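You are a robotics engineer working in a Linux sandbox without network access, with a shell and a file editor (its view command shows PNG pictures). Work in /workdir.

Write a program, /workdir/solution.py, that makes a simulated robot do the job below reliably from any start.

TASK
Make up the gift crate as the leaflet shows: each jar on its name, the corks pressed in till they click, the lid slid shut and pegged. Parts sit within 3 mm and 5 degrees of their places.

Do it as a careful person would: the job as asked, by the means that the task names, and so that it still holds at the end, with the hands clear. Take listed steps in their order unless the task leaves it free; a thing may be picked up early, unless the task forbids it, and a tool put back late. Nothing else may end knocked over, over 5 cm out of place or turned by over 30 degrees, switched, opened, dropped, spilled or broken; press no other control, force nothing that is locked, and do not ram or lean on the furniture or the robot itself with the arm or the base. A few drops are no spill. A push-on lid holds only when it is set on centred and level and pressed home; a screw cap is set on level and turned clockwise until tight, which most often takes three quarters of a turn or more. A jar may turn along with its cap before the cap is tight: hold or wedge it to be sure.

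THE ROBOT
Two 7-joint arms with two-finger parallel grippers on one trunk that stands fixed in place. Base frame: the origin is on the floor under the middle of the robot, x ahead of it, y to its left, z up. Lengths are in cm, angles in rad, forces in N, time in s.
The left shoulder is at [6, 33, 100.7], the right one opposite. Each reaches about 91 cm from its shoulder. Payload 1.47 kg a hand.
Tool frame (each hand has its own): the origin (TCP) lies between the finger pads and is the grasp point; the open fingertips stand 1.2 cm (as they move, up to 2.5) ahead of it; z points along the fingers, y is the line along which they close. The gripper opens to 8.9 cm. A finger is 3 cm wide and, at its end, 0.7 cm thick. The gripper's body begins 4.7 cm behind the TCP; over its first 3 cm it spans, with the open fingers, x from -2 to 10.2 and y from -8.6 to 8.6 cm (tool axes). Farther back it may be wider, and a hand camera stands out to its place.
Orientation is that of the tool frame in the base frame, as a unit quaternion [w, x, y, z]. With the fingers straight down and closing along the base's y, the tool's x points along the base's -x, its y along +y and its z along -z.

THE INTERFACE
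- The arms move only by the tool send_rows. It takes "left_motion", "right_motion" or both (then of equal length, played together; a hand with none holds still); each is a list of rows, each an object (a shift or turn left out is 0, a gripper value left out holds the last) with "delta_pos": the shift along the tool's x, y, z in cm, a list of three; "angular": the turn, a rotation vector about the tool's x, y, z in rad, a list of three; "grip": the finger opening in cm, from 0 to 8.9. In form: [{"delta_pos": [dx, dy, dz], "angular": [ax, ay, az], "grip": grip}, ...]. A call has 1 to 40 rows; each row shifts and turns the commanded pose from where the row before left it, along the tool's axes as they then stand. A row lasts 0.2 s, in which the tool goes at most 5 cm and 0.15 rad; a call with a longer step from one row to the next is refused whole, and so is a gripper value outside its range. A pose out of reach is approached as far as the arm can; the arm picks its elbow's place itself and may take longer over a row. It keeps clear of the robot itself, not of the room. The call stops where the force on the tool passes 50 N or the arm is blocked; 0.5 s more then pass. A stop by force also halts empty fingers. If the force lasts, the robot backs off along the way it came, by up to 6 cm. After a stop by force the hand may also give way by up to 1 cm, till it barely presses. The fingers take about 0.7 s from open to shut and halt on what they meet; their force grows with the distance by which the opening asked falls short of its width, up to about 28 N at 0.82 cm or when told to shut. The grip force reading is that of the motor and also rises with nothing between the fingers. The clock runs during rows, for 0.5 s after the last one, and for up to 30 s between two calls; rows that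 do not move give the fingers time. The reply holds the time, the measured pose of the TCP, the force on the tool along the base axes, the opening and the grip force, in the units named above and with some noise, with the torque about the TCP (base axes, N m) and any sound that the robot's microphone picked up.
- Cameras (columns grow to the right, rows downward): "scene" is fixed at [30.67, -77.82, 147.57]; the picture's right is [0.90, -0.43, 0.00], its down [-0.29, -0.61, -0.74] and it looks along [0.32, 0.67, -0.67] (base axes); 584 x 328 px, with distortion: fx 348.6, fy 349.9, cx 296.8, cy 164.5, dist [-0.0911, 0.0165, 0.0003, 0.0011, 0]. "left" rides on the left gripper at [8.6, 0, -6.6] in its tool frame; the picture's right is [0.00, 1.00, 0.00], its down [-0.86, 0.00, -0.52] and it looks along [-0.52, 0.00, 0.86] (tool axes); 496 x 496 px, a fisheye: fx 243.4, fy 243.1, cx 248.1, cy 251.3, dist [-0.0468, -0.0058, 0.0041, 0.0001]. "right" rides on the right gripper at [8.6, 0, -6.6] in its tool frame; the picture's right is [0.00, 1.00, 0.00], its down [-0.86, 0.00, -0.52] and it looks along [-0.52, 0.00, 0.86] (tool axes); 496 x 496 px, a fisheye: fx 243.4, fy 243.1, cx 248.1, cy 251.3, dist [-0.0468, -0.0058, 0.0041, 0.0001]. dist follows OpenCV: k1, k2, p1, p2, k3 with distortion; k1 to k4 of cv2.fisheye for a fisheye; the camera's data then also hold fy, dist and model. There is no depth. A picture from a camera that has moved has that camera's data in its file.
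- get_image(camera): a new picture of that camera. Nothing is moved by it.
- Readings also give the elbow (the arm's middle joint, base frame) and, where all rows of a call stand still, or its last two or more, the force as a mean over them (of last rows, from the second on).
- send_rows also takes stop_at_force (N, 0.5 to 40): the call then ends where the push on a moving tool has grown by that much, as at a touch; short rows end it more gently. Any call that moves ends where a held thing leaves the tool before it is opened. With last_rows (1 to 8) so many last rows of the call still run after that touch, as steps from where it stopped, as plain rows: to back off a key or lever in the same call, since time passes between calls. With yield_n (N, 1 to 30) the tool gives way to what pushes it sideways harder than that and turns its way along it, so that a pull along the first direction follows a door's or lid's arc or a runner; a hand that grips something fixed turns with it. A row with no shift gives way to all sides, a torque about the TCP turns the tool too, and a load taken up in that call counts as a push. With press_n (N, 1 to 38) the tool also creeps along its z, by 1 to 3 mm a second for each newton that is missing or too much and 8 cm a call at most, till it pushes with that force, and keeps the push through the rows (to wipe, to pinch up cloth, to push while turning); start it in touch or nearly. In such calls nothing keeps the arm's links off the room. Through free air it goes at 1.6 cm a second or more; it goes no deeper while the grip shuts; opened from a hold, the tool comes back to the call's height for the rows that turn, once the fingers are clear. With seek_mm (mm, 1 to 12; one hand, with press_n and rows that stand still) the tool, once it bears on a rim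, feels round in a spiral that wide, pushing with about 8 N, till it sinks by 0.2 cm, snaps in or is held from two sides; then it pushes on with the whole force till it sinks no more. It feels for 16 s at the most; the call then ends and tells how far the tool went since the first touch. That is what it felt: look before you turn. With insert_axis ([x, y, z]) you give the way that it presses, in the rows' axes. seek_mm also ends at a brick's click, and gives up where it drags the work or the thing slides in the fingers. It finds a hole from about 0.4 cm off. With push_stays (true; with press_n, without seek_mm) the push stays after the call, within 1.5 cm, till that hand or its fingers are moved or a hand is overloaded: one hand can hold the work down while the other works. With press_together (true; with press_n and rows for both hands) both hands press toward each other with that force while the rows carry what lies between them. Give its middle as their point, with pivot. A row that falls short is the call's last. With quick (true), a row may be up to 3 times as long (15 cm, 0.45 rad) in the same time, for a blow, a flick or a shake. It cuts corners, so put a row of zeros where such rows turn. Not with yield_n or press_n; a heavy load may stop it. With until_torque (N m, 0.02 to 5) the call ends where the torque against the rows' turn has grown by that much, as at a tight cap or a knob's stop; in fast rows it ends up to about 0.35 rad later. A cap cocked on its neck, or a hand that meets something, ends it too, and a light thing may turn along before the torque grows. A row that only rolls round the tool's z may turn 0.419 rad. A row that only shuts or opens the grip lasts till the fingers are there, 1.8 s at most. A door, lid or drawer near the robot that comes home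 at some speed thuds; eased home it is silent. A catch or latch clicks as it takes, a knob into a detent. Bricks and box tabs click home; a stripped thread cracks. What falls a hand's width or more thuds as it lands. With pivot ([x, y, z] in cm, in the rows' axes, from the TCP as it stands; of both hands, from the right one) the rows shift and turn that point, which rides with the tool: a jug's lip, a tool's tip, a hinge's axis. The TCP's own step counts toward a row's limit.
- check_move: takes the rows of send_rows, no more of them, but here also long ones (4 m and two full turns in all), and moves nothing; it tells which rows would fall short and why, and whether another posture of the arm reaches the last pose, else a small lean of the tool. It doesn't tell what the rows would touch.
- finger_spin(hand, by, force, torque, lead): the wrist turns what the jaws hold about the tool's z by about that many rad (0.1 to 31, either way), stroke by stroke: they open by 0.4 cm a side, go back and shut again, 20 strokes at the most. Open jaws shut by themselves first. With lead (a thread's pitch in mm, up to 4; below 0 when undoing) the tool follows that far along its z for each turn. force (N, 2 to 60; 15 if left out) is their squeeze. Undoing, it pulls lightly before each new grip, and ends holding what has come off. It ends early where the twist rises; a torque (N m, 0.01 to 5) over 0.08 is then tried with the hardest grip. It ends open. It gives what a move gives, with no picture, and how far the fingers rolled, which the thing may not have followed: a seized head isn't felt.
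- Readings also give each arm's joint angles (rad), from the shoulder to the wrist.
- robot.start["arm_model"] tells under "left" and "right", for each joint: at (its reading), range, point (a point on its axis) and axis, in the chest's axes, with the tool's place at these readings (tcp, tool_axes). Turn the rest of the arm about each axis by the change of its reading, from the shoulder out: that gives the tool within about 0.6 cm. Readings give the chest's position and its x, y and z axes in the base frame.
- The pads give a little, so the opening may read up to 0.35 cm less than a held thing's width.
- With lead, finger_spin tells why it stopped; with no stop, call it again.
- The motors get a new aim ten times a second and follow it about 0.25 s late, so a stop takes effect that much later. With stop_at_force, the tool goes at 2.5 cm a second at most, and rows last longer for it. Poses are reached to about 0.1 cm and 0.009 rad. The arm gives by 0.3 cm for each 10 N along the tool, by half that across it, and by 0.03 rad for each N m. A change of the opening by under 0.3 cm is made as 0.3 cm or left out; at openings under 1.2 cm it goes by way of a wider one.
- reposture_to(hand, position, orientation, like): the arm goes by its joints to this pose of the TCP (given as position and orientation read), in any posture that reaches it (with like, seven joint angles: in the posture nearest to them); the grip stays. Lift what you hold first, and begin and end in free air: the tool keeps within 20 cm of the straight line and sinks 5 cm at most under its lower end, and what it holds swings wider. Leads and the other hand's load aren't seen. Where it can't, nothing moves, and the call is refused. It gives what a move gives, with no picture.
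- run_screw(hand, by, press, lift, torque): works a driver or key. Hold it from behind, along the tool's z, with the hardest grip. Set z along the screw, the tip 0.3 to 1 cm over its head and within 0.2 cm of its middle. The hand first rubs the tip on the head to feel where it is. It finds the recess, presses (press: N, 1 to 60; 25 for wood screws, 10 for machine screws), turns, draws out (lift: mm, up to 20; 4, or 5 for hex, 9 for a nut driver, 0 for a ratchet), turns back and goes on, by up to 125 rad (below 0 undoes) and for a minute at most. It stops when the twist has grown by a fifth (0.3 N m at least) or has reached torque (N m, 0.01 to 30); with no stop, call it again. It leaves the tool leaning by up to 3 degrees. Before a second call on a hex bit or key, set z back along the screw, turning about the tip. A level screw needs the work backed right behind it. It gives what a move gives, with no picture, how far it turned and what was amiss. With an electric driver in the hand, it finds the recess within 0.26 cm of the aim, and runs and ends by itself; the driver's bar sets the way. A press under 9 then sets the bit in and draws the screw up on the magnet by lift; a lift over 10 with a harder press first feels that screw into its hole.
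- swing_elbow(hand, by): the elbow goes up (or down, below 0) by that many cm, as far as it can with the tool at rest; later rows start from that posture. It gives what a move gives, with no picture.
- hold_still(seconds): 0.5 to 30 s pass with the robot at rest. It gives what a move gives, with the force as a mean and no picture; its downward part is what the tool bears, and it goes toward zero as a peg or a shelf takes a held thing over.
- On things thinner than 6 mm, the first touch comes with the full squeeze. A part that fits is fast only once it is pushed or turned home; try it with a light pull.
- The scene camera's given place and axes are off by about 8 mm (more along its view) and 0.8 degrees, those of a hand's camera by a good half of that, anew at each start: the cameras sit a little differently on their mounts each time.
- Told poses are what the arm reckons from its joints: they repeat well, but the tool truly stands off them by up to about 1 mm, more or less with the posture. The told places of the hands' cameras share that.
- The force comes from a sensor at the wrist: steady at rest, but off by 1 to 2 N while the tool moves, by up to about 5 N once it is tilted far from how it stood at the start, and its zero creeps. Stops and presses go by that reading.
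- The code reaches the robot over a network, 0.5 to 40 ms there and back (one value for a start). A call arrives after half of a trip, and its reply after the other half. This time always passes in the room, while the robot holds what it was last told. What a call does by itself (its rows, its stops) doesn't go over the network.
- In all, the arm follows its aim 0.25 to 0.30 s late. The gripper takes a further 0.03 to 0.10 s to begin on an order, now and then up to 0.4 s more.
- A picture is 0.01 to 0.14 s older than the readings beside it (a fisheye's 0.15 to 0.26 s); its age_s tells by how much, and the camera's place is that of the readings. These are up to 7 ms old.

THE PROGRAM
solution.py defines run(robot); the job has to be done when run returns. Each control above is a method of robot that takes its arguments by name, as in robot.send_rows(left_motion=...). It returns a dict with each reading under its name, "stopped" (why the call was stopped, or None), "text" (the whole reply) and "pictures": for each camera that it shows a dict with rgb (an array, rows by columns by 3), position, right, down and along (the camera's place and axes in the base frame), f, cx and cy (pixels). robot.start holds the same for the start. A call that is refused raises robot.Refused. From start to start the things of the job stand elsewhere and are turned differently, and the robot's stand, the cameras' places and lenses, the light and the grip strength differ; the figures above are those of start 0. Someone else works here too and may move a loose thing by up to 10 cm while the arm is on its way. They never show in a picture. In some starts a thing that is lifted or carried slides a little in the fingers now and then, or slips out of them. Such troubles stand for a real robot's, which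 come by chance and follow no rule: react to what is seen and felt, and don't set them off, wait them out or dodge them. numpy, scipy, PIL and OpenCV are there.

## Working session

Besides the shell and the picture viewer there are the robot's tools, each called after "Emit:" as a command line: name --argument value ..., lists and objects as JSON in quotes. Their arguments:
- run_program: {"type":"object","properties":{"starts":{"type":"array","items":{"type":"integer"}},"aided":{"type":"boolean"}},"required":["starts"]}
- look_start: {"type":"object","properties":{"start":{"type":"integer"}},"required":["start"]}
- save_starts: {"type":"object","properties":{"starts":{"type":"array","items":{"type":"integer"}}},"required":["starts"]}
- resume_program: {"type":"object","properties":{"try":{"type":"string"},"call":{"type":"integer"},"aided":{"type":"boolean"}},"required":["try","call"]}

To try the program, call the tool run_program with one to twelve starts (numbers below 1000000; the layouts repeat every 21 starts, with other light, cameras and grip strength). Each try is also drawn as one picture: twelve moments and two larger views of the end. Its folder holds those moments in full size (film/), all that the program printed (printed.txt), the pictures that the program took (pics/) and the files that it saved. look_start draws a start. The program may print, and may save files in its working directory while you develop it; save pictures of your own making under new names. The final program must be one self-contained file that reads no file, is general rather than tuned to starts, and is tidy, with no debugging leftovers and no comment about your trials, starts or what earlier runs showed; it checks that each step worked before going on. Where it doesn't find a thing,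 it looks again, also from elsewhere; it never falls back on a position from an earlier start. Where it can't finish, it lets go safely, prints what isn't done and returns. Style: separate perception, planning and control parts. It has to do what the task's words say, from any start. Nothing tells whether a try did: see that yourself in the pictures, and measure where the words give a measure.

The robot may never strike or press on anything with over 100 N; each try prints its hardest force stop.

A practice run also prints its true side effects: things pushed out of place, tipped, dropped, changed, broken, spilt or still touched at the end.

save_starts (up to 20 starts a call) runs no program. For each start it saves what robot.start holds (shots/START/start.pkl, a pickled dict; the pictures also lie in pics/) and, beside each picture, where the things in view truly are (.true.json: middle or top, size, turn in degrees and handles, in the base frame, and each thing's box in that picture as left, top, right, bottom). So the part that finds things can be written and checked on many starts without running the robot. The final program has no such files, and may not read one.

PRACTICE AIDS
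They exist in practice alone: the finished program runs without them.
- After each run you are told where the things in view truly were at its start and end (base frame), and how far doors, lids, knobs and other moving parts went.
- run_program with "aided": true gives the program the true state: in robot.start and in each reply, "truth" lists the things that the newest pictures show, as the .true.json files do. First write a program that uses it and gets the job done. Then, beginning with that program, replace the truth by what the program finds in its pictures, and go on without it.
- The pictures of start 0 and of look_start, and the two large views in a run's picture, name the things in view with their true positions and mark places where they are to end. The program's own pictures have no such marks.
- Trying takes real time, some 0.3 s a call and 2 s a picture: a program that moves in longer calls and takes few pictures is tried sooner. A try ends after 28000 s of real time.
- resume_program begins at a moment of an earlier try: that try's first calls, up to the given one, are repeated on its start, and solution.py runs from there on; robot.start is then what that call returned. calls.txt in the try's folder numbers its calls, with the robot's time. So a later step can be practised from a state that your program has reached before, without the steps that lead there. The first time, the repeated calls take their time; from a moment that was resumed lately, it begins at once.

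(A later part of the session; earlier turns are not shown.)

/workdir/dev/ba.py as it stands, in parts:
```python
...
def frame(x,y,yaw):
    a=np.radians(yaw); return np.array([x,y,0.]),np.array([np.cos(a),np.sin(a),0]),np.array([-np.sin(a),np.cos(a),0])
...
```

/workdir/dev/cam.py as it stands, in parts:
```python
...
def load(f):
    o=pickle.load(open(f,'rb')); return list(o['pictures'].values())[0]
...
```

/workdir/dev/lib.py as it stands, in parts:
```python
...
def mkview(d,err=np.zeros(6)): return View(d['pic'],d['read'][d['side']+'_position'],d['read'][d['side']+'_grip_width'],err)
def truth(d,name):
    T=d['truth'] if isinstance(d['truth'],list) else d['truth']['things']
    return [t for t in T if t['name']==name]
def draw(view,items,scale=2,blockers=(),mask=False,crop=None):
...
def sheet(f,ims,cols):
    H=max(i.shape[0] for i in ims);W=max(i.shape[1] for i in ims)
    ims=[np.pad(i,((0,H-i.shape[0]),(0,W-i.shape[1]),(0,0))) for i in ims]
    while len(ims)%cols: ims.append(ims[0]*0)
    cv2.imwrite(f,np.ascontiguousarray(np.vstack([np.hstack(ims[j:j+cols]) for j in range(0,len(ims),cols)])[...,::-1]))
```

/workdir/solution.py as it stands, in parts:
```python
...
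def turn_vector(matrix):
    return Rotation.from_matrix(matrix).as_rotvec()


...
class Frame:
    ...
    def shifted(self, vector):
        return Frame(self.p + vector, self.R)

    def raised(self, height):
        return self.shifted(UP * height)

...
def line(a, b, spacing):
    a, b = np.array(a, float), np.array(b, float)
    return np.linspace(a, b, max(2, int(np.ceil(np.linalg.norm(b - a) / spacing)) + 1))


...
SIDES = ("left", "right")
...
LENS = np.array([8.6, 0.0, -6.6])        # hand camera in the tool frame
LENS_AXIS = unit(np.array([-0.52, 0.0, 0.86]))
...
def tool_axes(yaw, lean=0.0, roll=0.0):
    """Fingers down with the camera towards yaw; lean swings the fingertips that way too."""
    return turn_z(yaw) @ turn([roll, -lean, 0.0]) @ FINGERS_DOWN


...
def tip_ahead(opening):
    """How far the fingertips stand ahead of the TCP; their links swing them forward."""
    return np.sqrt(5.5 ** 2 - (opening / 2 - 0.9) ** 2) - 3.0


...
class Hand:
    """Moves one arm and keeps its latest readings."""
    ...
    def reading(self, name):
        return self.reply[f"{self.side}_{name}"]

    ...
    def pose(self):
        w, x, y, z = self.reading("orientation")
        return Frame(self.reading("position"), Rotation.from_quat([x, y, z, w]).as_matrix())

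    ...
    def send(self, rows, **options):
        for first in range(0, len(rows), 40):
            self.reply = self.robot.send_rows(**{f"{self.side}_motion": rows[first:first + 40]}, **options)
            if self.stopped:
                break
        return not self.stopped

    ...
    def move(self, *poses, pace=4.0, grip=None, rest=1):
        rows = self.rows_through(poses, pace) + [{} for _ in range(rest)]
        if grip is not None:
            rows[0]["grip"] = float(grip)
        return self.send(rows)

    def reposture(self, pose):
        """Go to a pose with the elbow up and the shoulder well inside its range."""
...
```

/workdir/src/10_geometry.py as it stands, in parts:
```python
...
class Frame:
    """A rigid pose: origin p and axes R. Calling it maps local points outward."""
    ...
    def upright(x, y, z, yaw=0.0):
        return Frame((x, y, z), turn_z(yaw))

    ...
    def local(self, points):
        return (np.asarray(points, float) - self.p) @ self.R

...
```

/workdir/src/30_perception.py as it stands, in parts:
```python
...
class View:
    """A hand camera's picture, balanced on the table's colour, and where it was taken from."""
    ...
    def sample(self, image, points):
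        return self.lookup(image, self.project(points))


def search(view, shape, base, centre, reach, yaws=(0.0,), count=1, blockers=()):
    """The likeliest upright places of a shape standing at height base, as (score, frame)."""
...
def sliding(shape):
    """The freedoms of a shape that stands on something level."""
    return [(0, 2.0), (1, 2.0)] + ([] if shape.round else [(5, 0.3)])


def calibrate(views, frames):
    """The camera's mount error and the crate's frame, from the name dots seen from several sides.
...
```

View /workdir/v/a.png

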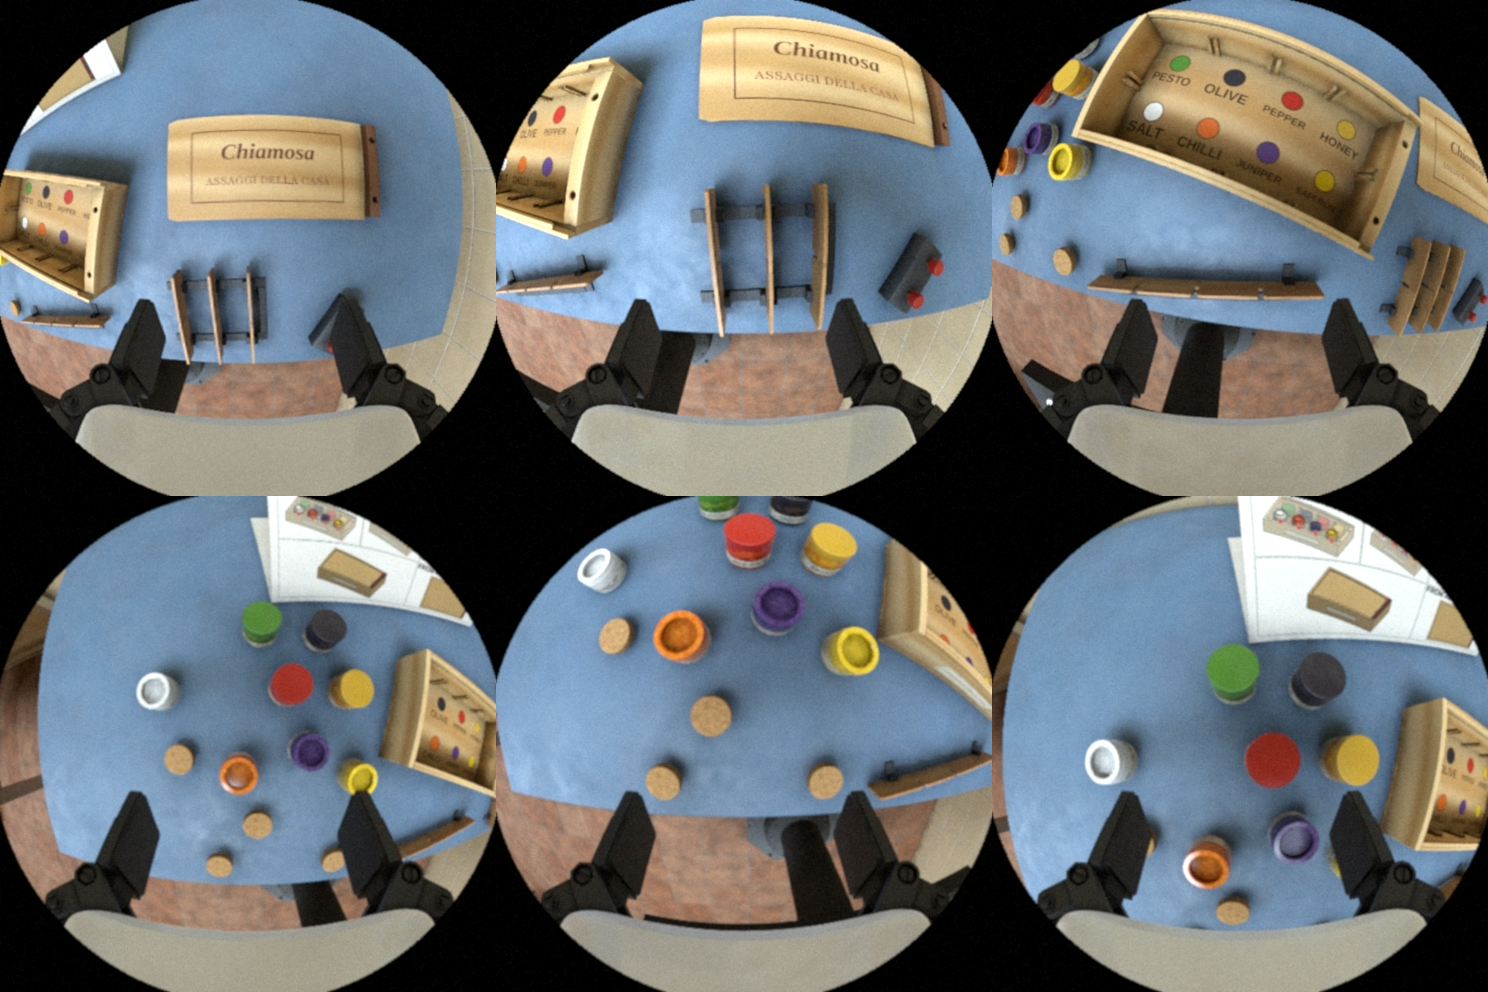

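```bash
cd /workdir && cat > dev/t_det.py <<'E'
exec(open('/workdir/dev/lib.py').read())
cals=pickle.load(open('dev/cals.pkl','rb'))
what=sys.argv[1]
ims=[]
def tfr(t,base): return Frame.upright(t['centre'][0],t['centre'][1],base,np.radians(t['yaw']))
for f in sorted(glob.glob('runs/00[67]*/data.pkl')):
    D=pickle.load(open(f,'rb'))
    V={(d['side'],d['tag']):mkview(d,cals[f,d['side']][0]) for d in D if d['tag'][:2]=='ov'}
    T={}
    for d in D:
        for t in (d['truth'] if isinstance(d['truth'],list) else d['truth']['things']): T.setdefault(t['name'],{})[tuple(t['centre'])]=t
    t0=time.time(); s=f[9:-9].ljust(8)
    if what=='jars':
        v=V['left','ov1']; items=[]
        for n in CELLS:
            c=search(v,JARS[n],74,(74,25),24,count=2)
            t=list(T[n+' jar'].values())[0]
            if not c: s+=' %s NONE'%n; continue
            ft=Fit([v],JARS[n],c[0][1],sliding(JARS[n])); items.append((JARS[n],ft.frame))
            s+=' %s %.2f/%.2f e%.2f sh%.2f|'%(n[:3],c[0][0],c[1][0] if len(c)>1 else 0,np.linalg.norm(ft.frame.p[:2]-t['centre'][:2]),ft.share)
        ims.append(draw(v,items,1))
    if what=='corks':
        v=V['left','ov2']; items=[]
        for sc,fr in search(v,CORK,74,(58,25),22,count=6):
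            ft=Fit([v],CORK,fr,sliding(CORK)); items.append((CORK,ft.frame))
            s+=' %.2f (%.1f %.1f) sh%.2f|'%(sc,*ft.frame.p[:2],ft.share)
        ims.append(draw(v,items,1))
    if what in('long','short','lid','peg'):
        sh,v,base,c,r,yaws,n,name={'long':(LONG_DIVIDER,V['right','ov3'],74.4,(57,-5),14,np.arange(-130,-49,2),1,'long divider'),
          'short':(SHORT_DIVIDER,V['right','ov2'],74.4,(58,-31),14,np.arange(-40,41,3),3,'short divider'),
          'lid':(LID,V['right','ov1'],74,(77,-38),14,np.arange(-130,-49,3),1,'sliding lid'),
          'peg':(PEG,V['right','ov2'],74.4,(57,-46),14,[0],2,'lid peg')}[what]
        items=[]
        for k,(sc,fr) in enumerate(search(v,sh,base,c,r,np.radians(yaws),count=n+1)):
            if k==n: s+=' next %.2f'%sc; break
            ft=Fit([v],sh,fr,sliding(sh)); items.append((sh,ft.frame))
            t=min(T[name].values(),key=lambda t:np.linalg.norm(ft.frame.p[:2]-t['centre'][:2]))
            e=tfr(t,base).local(ft.frame.p)
            s+=' %.2f e(%.2f %.2f %.1f) sh%.2f|'%(sc,e[0],e[1],0 if sh.round else np.degrees(ft.frame.yaw)-t['yaw'],ft.share)
        ims.append(draw(v,items,1))
    print(s,'%.1fs'%(time.time()-t0))
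sheet('v/a.png',ims[:int(sys.argv[2]) if len(sys.argv)>2 else 6],3)
E
for w in jars long short lid peg corks; do echo $w; python3 dev/t_det.py $w; done
```

```text
jars
start1   pes 0.86/0.00 e0.17 sh0.90| oli 0.87/0.09 e0.22 sh1.00| pep 0.87/0.00 e0.20 sh1.00| hon 0.67/0.55 e0.25 sh0.94| sal 0.92/0.41 e0.14 sh1.00| chi 0.74/0.16 e0.09 sh1.00| jun 0.72/0.00 e0.14 sh0.86| saf 0.43/0.40 e7.75 sh0.90| 1.1s
start10  pes 0.83/0.00 e0.02 sh0.92| oli 0.83/0.17 e0.10 sh1.00| pep 0.90/0.00 e0.06 sh1.00| hon 0.85/0.68 e16.89 sh0.68| sal 0.77/0.14 e0.10 sh0.88| chi 0.84/0.27 e0.12 sh1.00| jun 0.40/0.00 e0.40 sh0.60| saf 0.72/0.39 e0.09 sh1.00| 1.1s
start12  pes 0.84/0.00 e0.13 sh1.00| oli 0.85/0.14 e0.19 sh1.00| pep 0.79/0.00 e0.11 sh1.00| hon 0.68/0.58 e15.99 sh0.82| sal 0.73/0.44 e0.11 sh1.00| chi 0.89/0.32 e0.19 sh1.00| jun 0.53/0.00 e0.55 sh0.71| saf 0.49/0.34 e0.14 sh1.00| 1.0s
start16  pes 0.79/0.09 e0.12 sh0.98| oli 0.81/0.26 e0.13 sh1.00| pep 0.91/0.00 e0.04 sh1.00| hon 0.75/0.49 e0.07 sh1.00| sal 0.76/0.12 e0.10 sh0.98| chi 0.79/0.11 e0.01 sh1.00| jun 0.92/0.00 e0.54 sh0.60| saf 0.49/0.44 e0.16 sh1.00| 1.1s
start18  pes 0.85/0.00 e0.11 sh0.92| oli 0.91/0.10 e0.08 sh0.91| pep 0.78/0.00 e0.18 sh1.00| hon 0.70/0.64 e6.31 sh0.82| sal 0.62/0.46 e0.14 sh0.85| chi 0.65/0.15 e0.07 sh1.00| jun 0.94/0.00 e0.60 sh0.50| saf 0.48/0.33 e0.17 sh1.00| 1.0s
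start3   pes 0.81/0.10 e0.12 sh1.00| oli 0.82/0.08 e0.25 sh1.00| pep 0.85/0.00 e0.16 sh1.00| hon 0.68/0.56 e0.22 sh0.98| sal 0.80/0.38 e0.11 sh1.00| chi 0.78/0.11 e0.08 sh1.00| jun 0.88/0.00 e0.08 sh0.86| saf 0.43/0.39 e0.19 sh0.96| 1.1s
start4   pes 0.82/0.00 e0.13 sh1.00| oli 0.93/0.29 e0.06 sh1.00| pep 0.86/0.00 e0.15 sh1.00| hon 0.70/0.64 e0.17 sh1.00| sal 0.66/0.41 e0.05 sh0.89| chi 0.43/0.14 e0.05 sh1.00| jun 0.68/0.00 e0.53 sh0.64| saf 0.49/0.41 e0.12 sh0.98| 1.1s
start5   pes 0.79/0.12 e0.10 sh0.94| oli 0.85/0.13 e0.15 sh1.00| pep 0.76/0.00 e0.08 sh1.00| hon 0.80/0.54 e0.08 sh1.00| sal 0.75/0.45 e0.11 sh0.98| chi 0.44/0.10 e0.19 sh1.00| jun 0.65/0.00 e0.50 sh0.59| saf 0.42/0.42 e8.85 sh0.70| 1.2s
start6   pes 0.83/0.12 e0.09 sh1.00| oli 0.91/0.12 e0.01 sh1.00| pep 0.71/0.09 e0.07 sh0.96| hon 0.72/0.69 e7.27 sh0.65| sal 0.70/0.18 e0.06 sh0.91| chi 0.75/0.18 e0.06 sh1.00| jun 0.96/0.00 e0.04 sh0.73| saf 0.57/0.39 e0.04 sh0.98| 1.1s
start7   pes 0.74/0.00 e0.17 sh0.92| oli 0.94/0.11 e0.12 sh1.00| pep 0.76/0.00 e0.19 sh1.00| hon 0.70/0.60 e8.23 sh0.84| sal 0.70/0.44 e0.14 sh0.84| chi 0.89/0.17 e0.14 sh1.00| jun 0.92/0.00 e0.02 sh0.80| saf 0.56/0.37 e0.06 sh0.98| 1.1s
start8   pes 0.84/0.00 e0.35 sh0.90| oli 0.85/0.10 e0.18 sh0.94| pep 0.89/0.00 e0.24 sh1.00| hon 0.78/0.56 e0.23 sh1.00| sal 0.60/0.15 e0.12 sh0.75| chi 0.72/0.15 e0.05 sh1.00| jun 0.79/0.00 e0.67 sh0.77| saf 0.46/0.43 e8.79 sh0.81| 1.1s
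long
start1   0.66 e(-0.17 0.07 0.6) sh0.90| next 0.41 0.9s
start10  0.63 e(0.39 -0.08 0.8) sh0.93| next 0.40 0.8s
start12  0.52 e(0.23 -0.02 0.6) sh0.96| next 0.37 0.7s
start16  0.51 e(0.01 0.01 -0.4) sh0.91| next 0.32 0.6s
start18  0.57 e(0.09 -0.08 -0.7) sh0.92| next 0.44 0.8s
start3   0.70 e(-0.11 0.15 -0.2) sh0.88| next 0.41 0.9s
start4   0.44 e(0.05 0.02 0.1) sh0.94| next 0.40 0.7s
start5   0.45 e(0.00 -0.03 0.3) sh0.96| next 0.32 0.6s
start6   0.63 e(0.18 -0.09 -1.3) sh0.91| next 0.41 0.8s
start7   0.61 e(-0.04 -0.04 0.1) sh0.88| next 0.39 0.8s
start8   0.74 e(-0.15 -0.10 -0.8) sh0.91| next 0.41 0.8s
short
start1   0.65 e(-0.00 -0.07 0.2) sh0.89| 0.60 e(0.01 0.02 -0.0) sh0.93| 0.52 e(-0.12 0.09 -0.4) sh0.85| next 0.39 0.4s
start10  0.63 e(-0.13 0.05 0.5) sh0.90| 0.59 e(-0.18 0.01 0.4) sh0.93| 0.48 e(-0.30 0.02 0.1) sh0.90| next 0.33 0.4s
start12  0.64 e(0.02 -0.01 0.6) sh0.64| 0.57 e(-0.01 0.04 0.5) sh0.89| 0.52 e(-0.01 -0.02 0.8) sh0.89| next 0.31 0.4s
start16  0.66 e(-0.04 0.04 -1.3) sh0.94| 0.59 e(-0.07 -0.06 -1.2) sh1.00| 0.56 e(-0.05 -0.06 -0.8) sh0.92| next 0.30 0.3s
start18  0.67 e(-0.08 0.02 0.1) sh1.00| 0.64 e(-0.08 -0.04 0.2) sh0.93| 0.60 e(-0.14 -0.08 0.2) sh0.92| next 0.32 0.3s
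start3   0.67 e(-0.09 -0.05 0.2) sh0.86| 0.67 e(-0.05 -0.15 -0.1) sh0.78| 0.56 e(-0.10 -0.16 -0.3) sh0.92| next 0.29 0.3s
start4   0.60 e(-0.11 0.00 -0.5) sh0.62| 0.56 e(-0.02 -0.04 -0.2) sh0.94| 0.50 e(-0.07 -0.03 -0.5) sh0.76| next 0.29 0.3s
start5   0.58 e(0.04 0.05 0.3) sh0.88| 0.56 e(-0.05 0.07 0.5) sh1.00| 0.52 e(0.05 -0.06 0.6) sh0.92| next 0.39 0.4s
start6   0.63 e(-0.21 -0.08 -1.1) sh0.92| 0.61 e(-0.23 -0.07 -1.0) sh0.94| 0.55 e(-0.27 0.01 -1.2) sh1.00| next 0.32 0.4s
start7   0.64 e(0.01 -0.08 0.3) sh0.90| 0.52 e(0.02 -0.07 0.3) sh0.97| 0.49 e(-0.09 -0.00 0.0) sh0.83| next 0.30 0.3s
start8   0.62 e(-0.16 0.03 -1.1) sh0.79| 0.56 e(-0.15 0.06 -1.3) sh0.93| 0.55 e(-0.20 0.05 -1.0) sh0.92| next 0.35 0.3s
lid
start1   0.75 e(-0.05 -0.03 -0.0) sh1.00| next 0.05 0.2s
start10  0.77 e(-0.21 -0.10 -0.0) sh0.88| next 0.04 0.2s
start12  0.75 e(-0.11 0.05 0.4) sh1.00| next 0.04 0.2s
start16  0.76 e(0.06 -0.07 -0.6) sh1.00| next 0.05 0.2s
start18  0.73 e(-0.05 -0.16 -0.8) sh1.00| next 0.06 0.2s
start3   0.67 e(-0.15 -0.11 -0.6) sh0.86| next 0.04 0.2s
start4   0.73 e(0.04 -0.05 -0.5) sh1.00| next 0.04 0.2s
start5   0.72 e(-0.11 -0.00 0.7) sh1.00| 0.2s
start6   0.71 e(0.13 -0.22 -1.0) sh1.00| next 0.15 0.2s
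start7   0.78 e(0.02 0.05 0.3) sh1.00| next 0.07 0.2s
start8   0.79 e(-0.04 -0.06 -1.0) sh1.00| next 0.06 0.2s
peg
start1   0.71 e(0.06 0.06 0.0) sh0.82| 0.61 e(0.06 0.06 0.0) sh0.74| next 0.25 0.1s
start10  0.70 e(-0.05 -0.06 0.0) sh0.84| 0.69 e(0.00 -0.01 0.0) sh0.96| next 0.22 0.1s
start12  0.69 e(0.16 0.14 0.0) sh0.99| 0.68 e(0.07 0.07 0.0) sh1.00| next 0.21 0.1s
start16  0.69 e(0.11 -0.08 0.0) sh1.00| 0.22 e(0.10 -0.22 0.0) sh0.98| next 0.13 0.1s
start18  0.69 e(0.03 -0.17 0.0) sh0.99| 0.61 e(0.08 -0.20 0.0) sh0.77| next 0.25 0.1s
start3   0.61 e(-0.11 -0.15 0.0) sh1.00| 0.60 e(-0.21 -0.07 0.0) sh0.91| next 0.25 0.1s
start4   0.70 e(0.03 -0.10 0.0) sh0.95| 0.65 e(0.00 -0.17 0.0) sh0.73| next 0.27 0.1s
start5   0.66 e(0.08 0.27 0.0) sh0.91| 0.62 e(0.07 0.17 0.0) sh0.84| next 0.28 0.1s
start6   0.68 e(0.12 -0.44 0.0) sh0.88| 0.63 e(0.10 -0.55 0.0) sh0.79| next 0.27 0.1s
start7   0.62 e(0.11 -0.07 0.0) sh0.84| 0.59 e(0.09 0.01 0.0) sh1.00| next 0.21 0.1s
start8   0.66 e(-0.04 -0.26 0.0) sh1.00| 0.64 e(-0.08 -0.31 0.0) sh0.83| next 0.27 0.1s
corks
start1   0.97 (60.9 14.0) sh0.92| 0.95 (54.3 19.8) sh0.80| 0.92 (57.9 30.9) sh0.75| 0.90 (55.7 37.5) sh0.83| 0.39 (53.8 7.5) sh0.32| 0.36 (66.4 8.5) sh0.35| 0.2s
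start10  0.97 (61.8 15.0) sh0.83| 0.94 (59.7 22.1) sh1.00| 0.94 (53.6 22.0) sh0.77| 0.94 (59.5 35.3) sh0.85| 0.40 (67.1 8.5) sh0.33| 0.30 (47.9 25.4) sh0.32| 0.2s
start12  0.95 (63.2 29.7) sh1.00| 0.92 (53.0 18.8) sh0.90| 0.92 (56.0 37.9) sh0.93| 0.89 (55.1 7.9) sh0.93| 0.38 (65.5 6.0) sh0.37| 0.27 (48.0 40.7) sh0.22| 0.2s
start16  0.95 (54.1 22.4) sh0.88| 0.94 (70.0 39.4) sh1.00| 0.94 (60.0 32.8) sh0.88| 0.84 (53.5 16.0) sh1.00| 0.38 (71.4 7.2) sh0.28| 0.27 (48.0 25.4) sh0.35| 0.2s
start18  0.98 (60.1 21.6) sh1.00| 0.97 (57.0 10.1) sh1.00| 0.96 (53.2 21.0) sh0.87| 0.91 (56.5 35.9) sh0.95| 0.43 (65.9 7.9) sh0.35| 0.27 (48.0 25.2) sh0.33| 0.2s
start3   0.96 (68.4 36.1) sh0.95| 0.94 (60.2 26.9) sh1.00| 0.89 (53.8 16.1) sh0.93| 0.83 (53.8 31.9) sh0.88| 0.33 (52.2 4.1) sh0.22| 0.32 (69.3 9.0) sh0.33| 0.2s
start4   0.98 (59.0 26.1) sh1.00| 0.96 (52.4 22.5) sh0.77| 0.92 (56.8 36.3) sh0.92| 0.73 (53.1 12.5) sh0.68| 0.42 (66.8 8.1) sh0.35| 0.27 (61.7 3.0) sh0.28| 0.2s
start5   0.97 (60.3 16.0) sh0.97| 0.97 (54.0 17.9) sh0.93| 0.95 (59.6 32.0) sh0.90| 0.93 (63.6 40.5) sh0.97| 0.39 (71.2 9.5) sh0.28| 0.28 (47.9 25.0) sh0.32| 0.2s
start6   0.97 (59.9 29.0) sh1.00| 0.96 (53.9 29.5) sh0.90| 0.95 (58.8 23.4) sh1.00| 0.95 (58.5 16.8) sh0.82| 0.39 (65.2 9.7) sh0.33| 0.27 (65.2 6.7) sh0.33| 0.2s
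start7   0.96 (55.0 21.9) sh0.87| 0.95 (59.1 15.4) sh0.80| 0.94 (59.6 31.8) sh0.83| 0.93 (60.2 39.3) sh0.92| 0.44 (56.8 9.0) sh0.28| 0.39 (64.7 8.8) sh0.33| 0.2s
start8   0.97 (58.3 23.5) sh1.00| 0.96 (56.8 9.1) sh1.00| 0.93 (60.4 31.8) sh0.80| 0.74 (53.5 34.4) sh0.80| 0.36 (66.3 8.9) sh0.35| 0.28 (47.9 25.4) sh0.32| 0.2s
```

```bash
cd /workdir
cat > dev/common.py <<'E'
import pickle,time
np.set_printoptions(precision=2,suppress=True,linewidth=170)
def cam_pose(target,dist,yaw,lean,roll=0):
    R=tool_axes(np.radians(yaw),np.radians(lean),np.radians(roll))
    return Frame(np.array(target)-R@LENS_AXIS*dist-R@LENS,R)
DATA=[]
def snap(h,tag,pose=None):
    if pose is not None: h.move(pose,rest=2)
    o=h.robot.get_image(camera=h.side)
    r={k:v for k,v in h.reply.items() if k.startswith(h.side)}
    DATA.append(dict(tag=tag,side=h.side,pic=o['pictures'][h.side],read=r,truth=o.get('truth'),err=h.mount_error))
    return View(o['pictures'][h.side],h.pose.p,h.opening,h.mount_error)
def dump(): pickle.dump(DATA,open('data.pkl','wb'))
PARKS={'left':Frame([58,42,96],tool_axes(0,0.1)),'right':Frame([58,-42,96],tool_axes(0,0.1))}
def find_crate(v,c=(72,-5),r=15):
    (sc,fr),=search(v,CRATE,74,c,r,np.radians(np.arange(-130,-49,3)))
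    return Fit([v],CRATE,fr,sliding(CRATE)).frame
def dev_cal(h):
    L={'right':[(30,10,28,0),(24,10,42,0),(24,90,15,-15),(24,-70,20,20),(23,0,15,0)],'left':[(30,-15,30,0),(24,-15,42,0),(24,-90,20,15),(24,60,15,-25),(23,-10,20,0)]}[h.side]
    vs=[snap(h,'c%d'%k,cam_pose([71,-5,75],*a)) for k,a in enumerate(L)]
    err,cr,share=calibrate(vs,[find_crate(v) for v in vs]); h.mount_error=err
    print('cal',h.side,err[:3],np.degrees(err[3:]),cr.p,'%.2f sh %.2f'%(np.degrees(cr.yaw),share))
    return cr
E
cat > dev/e1.py <<'E'
def run(robot):
    H={s:Hand(robot,s) for s in SIDES}; L,R=H['left'],H['right']
    for s in SIDES: H[s].reposture(PARKS[s])
    cr=dev_cal(R); z=cr.p[2]
    W=4.0
    def at(cr,u,v,ztip): return Frame(cr([u,v,ztip+tip_ahead(W)]),tool_axes(cr.yaw+np.pi/2))
    R.move(at(cr,17,0,11),grip=W,rest=3)
    def refit(cr):
        v=snap(R,'p'); c=find_crate(v,cr.p,4); return Fit([v],CRATE,Frame.upright(*c.p[:2],z,c.yaw),sliding(CRATE)).frame
    for d in (0.5,1.2,2,3,4,5):
        R.move(at(cr,11,0,12),rest=2); cr=refit(cr)
        out=14.4+W/2+(2.8 if d>3.5 else 2.2); inn=14.4+W/2+0.2
        if d>4.5: inn+=0.8
        R.move(at(cr,out,0,12),at(cr,out,0,6.3-d)); 
        R.move(at(cr,inn,0,6.3-d),pace=0.3,rest=3); p=R.pose; f=R.force; w=R.opening
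        R.move(at(cr,out,0,6.3-d),at(cr,out,0,12),at(cr,11,0,12),rest=2); c2=refit(cr)
        q=c2.local(p.p); print('depth %.2f thick %.2f'%(6.3-(q[2]-tip_ahead(w)),q[0]-14.4-w/2),'moved',cr.local(c2.p),'w',w,f,'err',at(cr,inn,0,6.3-d).local(p.p))
        cr=c2
        # push back from the inside
        R.move(at(cr,12.8-W/2-2,0,12),at(cr,12.8-W/2-2,0,5.5)); R.move(at(cr,12.8-W/2,0,5.5),pace=0.3,rest=3); p=R.pose; w=R.opening
        R.move(at(cr,12.8-W/2-2,0,5.5),at(cr,11,0,12),rest=2); cr=refit(cr); q=cr.local(p.p); print('   inside thick %.2f'%(12.8-q[0]-w/2))
    # small corrections
    g=R.pose.shifted([0.5,0,0])
    for k in range(4): R.move(g,rest=2); print('res',(R.pose.p-g.p),np.degrees(turn_vector(g.R.T@R.pose.R)))
    # table touch with fingers closed
    g=Frame([62,-50,74+tip_ahead(0)+1],tool_axes(0)) 
    # drag
    R.move(at(cr,13.6,0,12),at(cr,13.6,0,4.9)); R.send([{'grip':0}]); print('grip',R.opening,R.reading('grasp_force'),R.force)
    R.move(R.pose.shifted([5,0,0]),pace=1); print(R.force,R.reading('wrist_torque'))
    R.move(R.pose.shifted([2,0,0]),pace=1); print(R.force)
    R.send([{'grip':4}]); R.move(R.pose.raised(8)); R.move(PARKS['right'])
    L.move(cam_pose([58,24,74],24,0,15)); v=snap(L,'k')
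    sc,fr=search(v,CORK,74,(58,25),22)[0]; c=Fit([v],CORK,fr,sliding(CORK)).frame.p
    for k,(d,y,l) in enumerate([(14,0,10),(14,0,45),(16,0,70),(16,0,85)]):
        g=cam_pose(c+[0,0,1],d+2,y,l); 
        if g.p[2]>80.5: snap(L,'k%d'%k,g)
    L.move(L.pose.raised(8)); L.move(Frame(c+[0,0,12],tool_axes(0)),grip=5); L.move(Frame(c+[0,0,tip_ahead(3.4)+0.4],tool_axes(0)))
    L.send([{'grip':0}]); print('cork',L.opening,L.reading('grasp_force')); snap(L,'kh'); L.move(L.pose.raised(5)); snap(L,'kh2')
    L.send([{'grip':L.opening-0.1}]); print('cork',L.opening,L.reading('grasp_force'));L.move(L.pose.raised(-5));L.send([{'grip':5}]); L.move(L.pose.raised(10))
    dump()
E
cat > dev/b.sh <<'E'
#!/bin/bash
cd /workdir; if [ -n "$1" ]; then cat src/*.py dev/common.py dev/$1.py > solution.py; else cat src/*.py > solution.py; fi; python3 -m py_compile solution.py
E
chmod +x dev/b.sh; dev/b.sh e1
```

```text
(no output)
```

Emit:
run_program --starts '[1,4]' --aided true

```text
start 1: the program ran to its end; ended at 167 s after 99 calls; force stops 0; side effects: none; picture: runs/008_start1/film.png
truly, at the start (base frame, cm): gift crate middle [71.7, -4.4, 77.7], turned -91.0 degrees; long divider middle [54.5, -3.1, 76.2], turned -85.0 degrees; short divider middle [56.9, -29.3, 76.2], turned 2.0 degrees; short divider middle [57.0, -33.7, 76.2], turned 2.0 degrees; short divider middle [57.2, -38.0, 76.2], turned 2.0 degrees; pesto jar middle [82.6, 34.6, 76.6], turned -65.0 degrees; olive jar middle [85.7, 21.7, 76.6], turned -64.0 degrees; pepper jar middle [78.5, 24.0, 76.6], turned -97.0 degrees; honey jar middle [74.9, 15.7, 76.6], turned -105.0 degrees; salt jar middle [74.0, 33.4, 76.1], turned -101.0 degrees; chilli jar middle [66.7, 28.6, 76.1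], turned -97.0 degrees; juniper jar middle [65.9, 21.0, 76.1], turned -94.0 degrees; saffron jar middle [67.3, 14.6, 76.1], turned -106.0 degrees; sliding lid middle [72.8, -37.5, 75.0], turned -92.0 degrees; lid peg middle [55.5, -49.2, 76.6], turned -89.0 degrees; lid peg middle [59.5, -49.2, 76.6], turned -89.0 degrees
truly, at the end (base frame, cm): gift crate middle [75.6, -0.5, 77.7], turned -90.0 degrees; long divider middle [54.5, -3.1, 76.2], turned -85.0 degrees; short divider middle [56.9, -29.3, 76.2], turned 2.0 degrees; short divider middle [57.0, -33.7, 76.2], turned 2.0 degrees; short divider middle [57.2, -38.0, 76.2], turned 2.0 degrees; pesto jar middle [82.6, 34.6, 76.6], turned -65.0 degrees; olive jar middle [85.7, 21.7, 76.6], turned -64.0 degrees; pepper jar middle [78.5, 24.0, 76.6], turned -97.0 degrees; honey jar middle [74.9, 15.7, 76.6], turned -105.0 degrees; salt jar middle [74.0, 33.4, 76.1], turned -101.0 degrees; chilli jar middle [66.7, 28.6, 76.1], turned -97.0 degrees; juniper jar middle [65.9, 21.0, 76.1], turned -94.0 degrees; saffron jar middle [67.2, 15.8, 76.1], turned -106.0 degrees; sliding lid middle [72.8, -37.5, 75.0], turned -92.0 degrees; lid peg middle [55.5, -49.2, 76.6], turned -89.0 degrees; lid peg middle [59.5, -49.2, 76.6], turned -89.0 degrees
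cal right [0.09 0.18 0.2 ] [-0.04  0.18  0.16] [71.68 -4.03 74.08] -90.97 sh 0.98
depth 0.44 thick 0.75 moved [-0.6  -0.01  0.  ] w 4.0 [ 0.1 -0.6  0.2] err [ 0.08 -0.05 -0.06]
   inside thick 1.42
depth 1.22 thick 1.49 moved [-1.25 -0.04  0.  ] w 4.0 [ 0.2 -0.9  0.6] err [-0.05  0.04  0.02]
   inside thick 1.43
depth 1.98 thick 1.42 moved [-1.23 -0.03  0.  ] w 4.0 [ 0.1 -1.2  0.5] err [-0.01 -0.01 -0.02]
   inside thick -0.50
depth 2.96 thick 1.40 moved [-1.2  -0.02  0.  ] w 4.0 [ 0.3 -0.7 -0.2] err [-0.07  0.01 -0.04]
   inside thick -0.52
depth 3.97 thick 1.42 moved [-1.13 -0.01  0.  ] w 4.0 [ 0.5 -1.6  2.6] err [ 0.06  0.09 -0.03]
   inside thick 0.70
depth 4.74 thick 2.16 moved [-1.07  0.04  0.  ] w 4.0 [ 0.1 -2.4  5.9] err [ 0.12  0.09 -0.26]
   inside thick 0.28
res [0.   0.01 0.  ] [0. 0. 0.]
res [-0.01  0.   -0.01] [0. 0. 0.]
res [-0.01  0.01  0.  ] [0. 0. 0.]
res [ 0.01 -0.11 -0.01] [0. 0. 0.]
grip 1.59 27.9 [0.5 0.  0.7]
[ 0.1 -0.7  0.9] [0.09, 0.07, 0.02]
[-0.7 -0.4  1.1]
cork 3.57 27.8
cork 3.48 0.1

start 4: the program ran to its end; ended at 166 s after 99 calls; force stops 0; side effects: none; picture: runs/008_start4/film.png
truly, at the start (base frame, cm): gift crate middle [72.3, -4.8, 77.7], turned -91.0 degrees; long divider middle [60.5, -5.9, 76.2], turned -91.0 degrees; short divider middle [58.0, -24.3, 76.2], turned -2.0 degrees; short divider middle [57.9, -28.7, 76.2], turned -2.0 degrees; short divider middle [57.7, -33.1, 76.2], turned -2.0 degrees; pesto jar middle [77.4, 36.2, 76.6], turned -70.0 degrees; olive jar middle [77.7, 28.9, 76.6], turned -84.0 degrees; pepper jar middle [74.8, 22.3, 76.6], turned -76.0 degrees; honey jar middle [80.4, 14.8, 76.6], turned -84.0 degrees; salt jar middle [66.3, 37.9, 76.1], turned -86.0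 degrees; chilli jar middle [66.2, 29.1, 76.1], turned -86.0 degrees; juniper jar middle [66.6, 21.4, 76.1], turned -93.0 degrees; saffron jar middle [73.3, 13.6, 76.1], turned -87.0 degrees; sliding lid middle [81.3, -39.0, 75.0], turned -95.0 degrees; lid peg middle [57.5, -48.9, 76.6], turned -80.0 degrees; lid peg middle [61.4, -48.2, 76.6], turned -80.0 degrees
truly, at the end (base frame, cm): gift crate middle [76.7, -4.7, 77.7], turned -90.0 degrees; long divider middle [60.5, -5.9, 76.2], turned -91.0 degrees; short divider middle [58.0, -24.3, 76.2], turned -2.0 degrees; short divider middle [57.9, -28.7, 76.2], turned -2.0 degrees; short divider middle [57.7, -33.1, 76.2], turned -2.0 degrees; pesto jar middle [77.4, 36.2, 76.6], turned -70.0 degrees; olive jar middle [77.7, 28.9, 76.6], turned -84.0 degrees; pepper jar middle [74.8, 22.3, 76.6], turned -76.0 degrees; honey jar middle [80.4, 14.8, 76.6], turned -84.0 degrees; salt jar middle [66.3, 37.9, 76.1], turned -86.0 degrees; chilli jar middle [66.2, 29.1, 76.1], turned -86.0 degrees; juniper jar middle [66.6, 21.4, 76.1], turned -93.0 degrees; saffron jar middle [73.3, 13.6, 76.1], turned -87.0 degrees; sliding lid middle [81.3, -39.0, 75.0], turned -95.0 degrees; lid peg middle [57.5, -48.9, 76.6], turned -80.0 degrees; lid peg middle [61.4, -48.2, 76.6], turned -80.0 degrees
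cal right [ 0.23  0.25 -0.13] [-0.04  0.23 -0.01] [72.21 -4.35 74.05] -90.78 sh 0.99
depth 0.47 thick 0.80 moved [-0.58 -0.05  0.  ] w 3.97 [0.2 0.  0.1] err [ 0.1   0.   -0.03]
   inside thick 1.39
depth 1.24 thick 1.41 moved [-1.25  0.01  0.  ] w 3.97 [0.2 0.  0. ] err [ 0.   -0.05  0.04]
   inside thick 1.39
depth 1.93 thick 1.39 moved [-1.17  0.02  0.  ] w 3.97 [ 0.1 -1.1  0.2] err [ 0.    0.01 -0.07]
   inside thick 1.40
depth 2.99 thick 1.39 moved [-1.18 -0.01  0.  ] w 3.97 [ 0.1 -0.8  0.3] err [ 0.01 -0.01 -0.01]
   inside thick -0.21
depth 3.88 thick 1.44 moved [-1.17 -0.03  0.  ] w 3.97 [ 0.  -1.   0.8] err [ 0.08  0.05 -0.12]
   inside thick 1.39
depth 4.79 thick 2.16 moved [-1.03  0.08  0.  ] w 3.97 [-0.5 -1.8  3.5] err [ 0.09  0.11 -0.21]
   inside thick 1.41
res [-0.09 -0.04 -0.01] [0. 0. 0.]
res [0.05 0.02 0.01] [0. 0. 0.]
res [0.04 0.02 0.01] [0. 0. 0.]
res [-0.04 -0.07  0.02] [0. 0. 0.]
grip 1.59 25.9 [ 0.2 -0.3  0.8]
[-0.3  1.   0.3] [0.15, 0.09, 0.03]
[ 0.3 -1.   0.6]
cork 3.56 26.2
cork 3.51 0.0
```

```bash
cd /workdir && cat > dev/t.py <<'E'
exec(open('/workdir/dev/lib.py').read())
D=pickle.load(open('runs/008_start1/data.pkl','rb'))
ims=[]
for d in D:
    if d['tag']=='p':
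        t=truth(d,'gift crate')[0]; print(t['centre'],t['yaw'],t.get('tilt'),d['read']['right_position'])
P=[d for d in D if d['tag']=='p']
ims=[np.clip(mkview(d).rgb*1.3,0,255).astype(np.uint8) for d in P[7:9]+[d for d in D if d['tag'][0]=='k'][1:]]
print([d['tag'] for d in D if d['tag'][0]=='k'])
sheet('v/a.png',ims,3)
E
rm -f v/a.png; python3 dev/t.py; sed -n 30,45p runs/008_start1/calls.txt | cut -c1-200
```

```text
[71.7, -4.4, 77.7] -91.0 0 [71.4, -15.05, 88.41]
[71.7, -3.8, 77.7] -91.0 0 [71.36, -15.07, 88.45]
[71.7, -5.2, 77.7] -91.0 0 [71.54, -14.49, 88.5]
[71.7, -5.2, 77.7] -91.0 0 [71.47, -15.85, 88.47]
[71.7, -4.0, 77.7] -91.0 0 [71.46, -15.7, 88.45]
[71.7, -5.3, 77.7] -91.0 0 [71.43, -14.65, 88.52]
[71.7, -5.3, 77.7] -91.0 0 [71.49, -15.92, 88.5]
[71.7, -4.0, 77.7] -91.0 0 [71.49, -15.89, 88.44]
[71.6, -3.5, 77.7] -91.0 0 [71.42, -14.66, 88.38]
[71.6, -3.5, 77.7] -91.0 0 [71.38, -14.13, 88.48]
[71.6, -2.3, 77.7] -91.0 0 [71.42, -14.13, 88.49]
[71.6, -1.8, 77.7] -91.0 0 [71.4, -13.01, 88.32]
[71.6, -1.8, 77.7] -91.0 0 [71.3, -12.36, 88.43]
[71.6, -0.6, 77.7] -91.0 0 [71.21, -12.33, 88.37]
[71.6, -1.4, 77.7] -91.0 0 [71.4, -11.25, 88.38]
[71.6, -1.4, 77.7] -91.0 0 [71.41, -11.95, 88.47]
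[71.7, -0.3, 77.7] -90.0 0 [71.34, -11.81, 88.17]
[71.7, -0.5, 77.7] -90.0 0 [71.49, -10.96, 88.38]
['k', 'k0', 'kh', 'kh2']
30 58.6 s send_rows
31 61.5 s send_rows
32 63.5 s send_rows
33 63.5 s get_image
34 64.9 s send_rows
35 64.9 s get_image
36 67.5 s send_rows
37 70.5 s send_rows
38 73.2 s send_rows
39 73.2 s get_image
40 75.2 s send_rows
41 78.2 s send_rows
42 80.2 s send_rows
43 80.2 s get_image
44 81.6 s send_rows
45 81.6 s get_image
```

View /workdir/v/a.png

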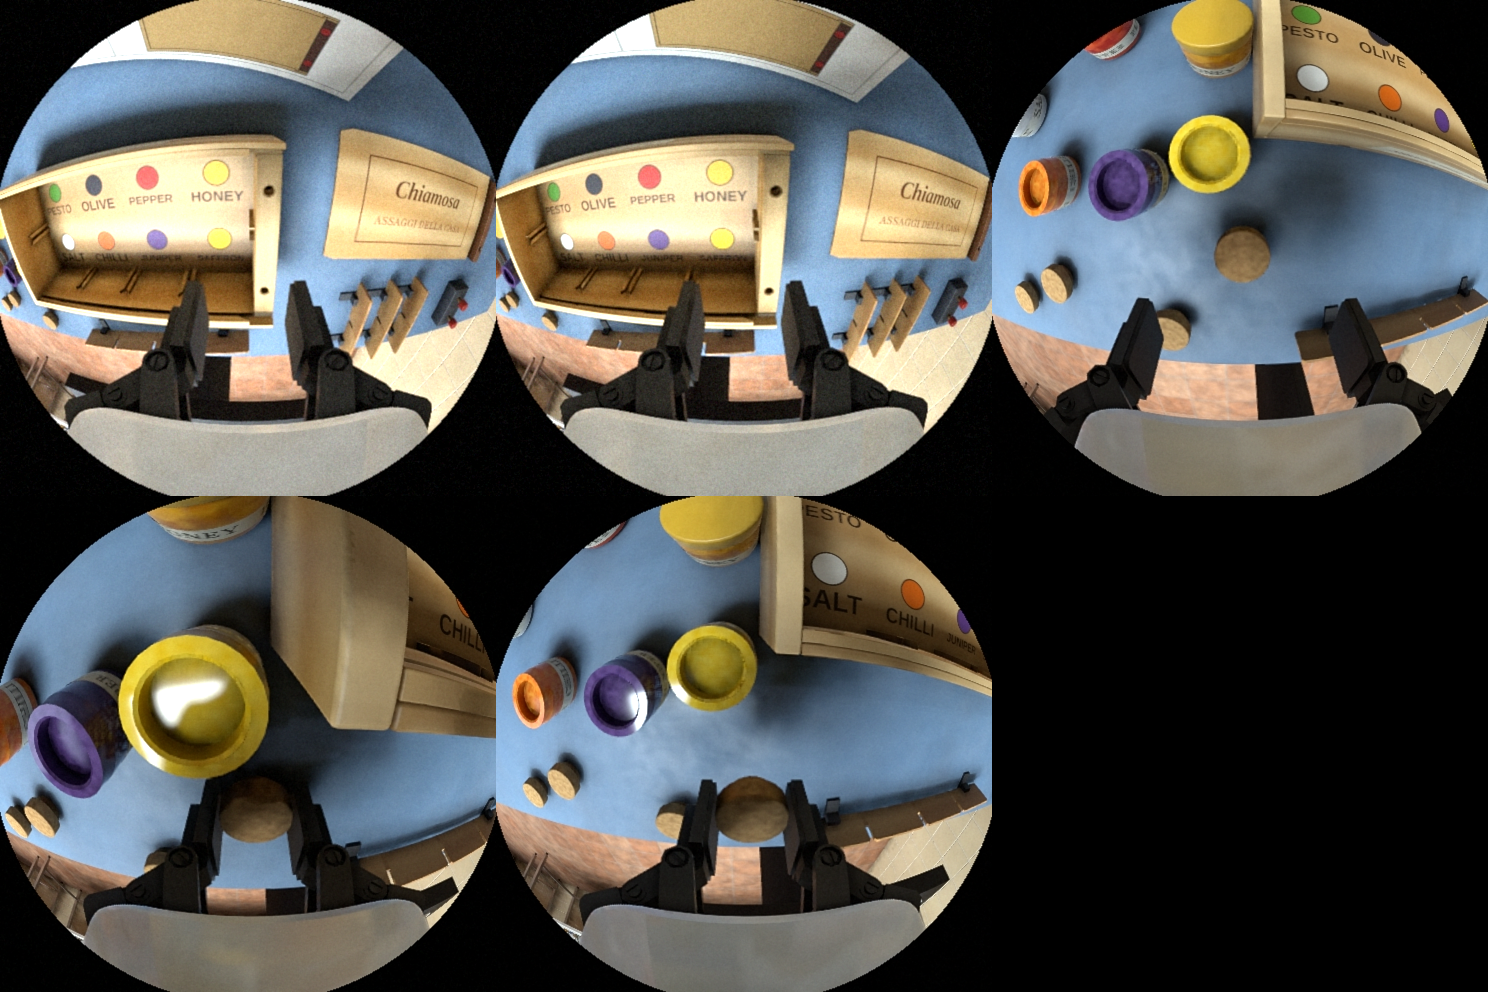

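```bash
cd /workdir
cat > dev/t.py <<'E'
exec(open('/workdir/dev/lib.py').read())
cals=pickle.load(open('dev/cals.pkl','rb'))
ims=[]
for f in sorted(glob.glob('runs/00[67]*/data.pkl'))[:8]:
    D=pickle.load(open(f,'rb'))
    v=[mkview(d,cals[f,'left'][0]) for d in D if d['side']=='left' and d['tag']=='c0'][0]
    xs=np.arange(115,45,-0.2); ys=np.arange(50,-45,-0.2)
    g=np.stack(np.broadcast_arrays(xs[:,None],ys,74.0),-1)
    im=np.clip(v.sample(v.rgb,g)*1.2,0,255).astype(np.uint8)
    for x in range(50,115,10): cv2.line(im,(0,int((115-x)*5)),(15,int((115-x)*5)),(255,0,0)); cv2.putText(im,str(x),(16,int((115-x)*5)+4),0,0.4,(255,0,0))
    for y in range(-40,50,20): cv2.putText(im,str(y),(int((50-y)*5)-5,345),0,0.4,(255,0,0))
    ims.append(im)
D=pickle.load(open('runs/007_start3/data.pkl','rb'))
ims.append(cv2.resize(np.clip([mkview(d) for d in D if d['side']=='right' and d['tag']=='c2'][0].rgb*1.2,0,255).astype(np.uint8),(350,350)))
sheet('v/a.png',ims,3)
E
rm -f v/a.png; python3 dev/t.py
```

```text
(no output)
```

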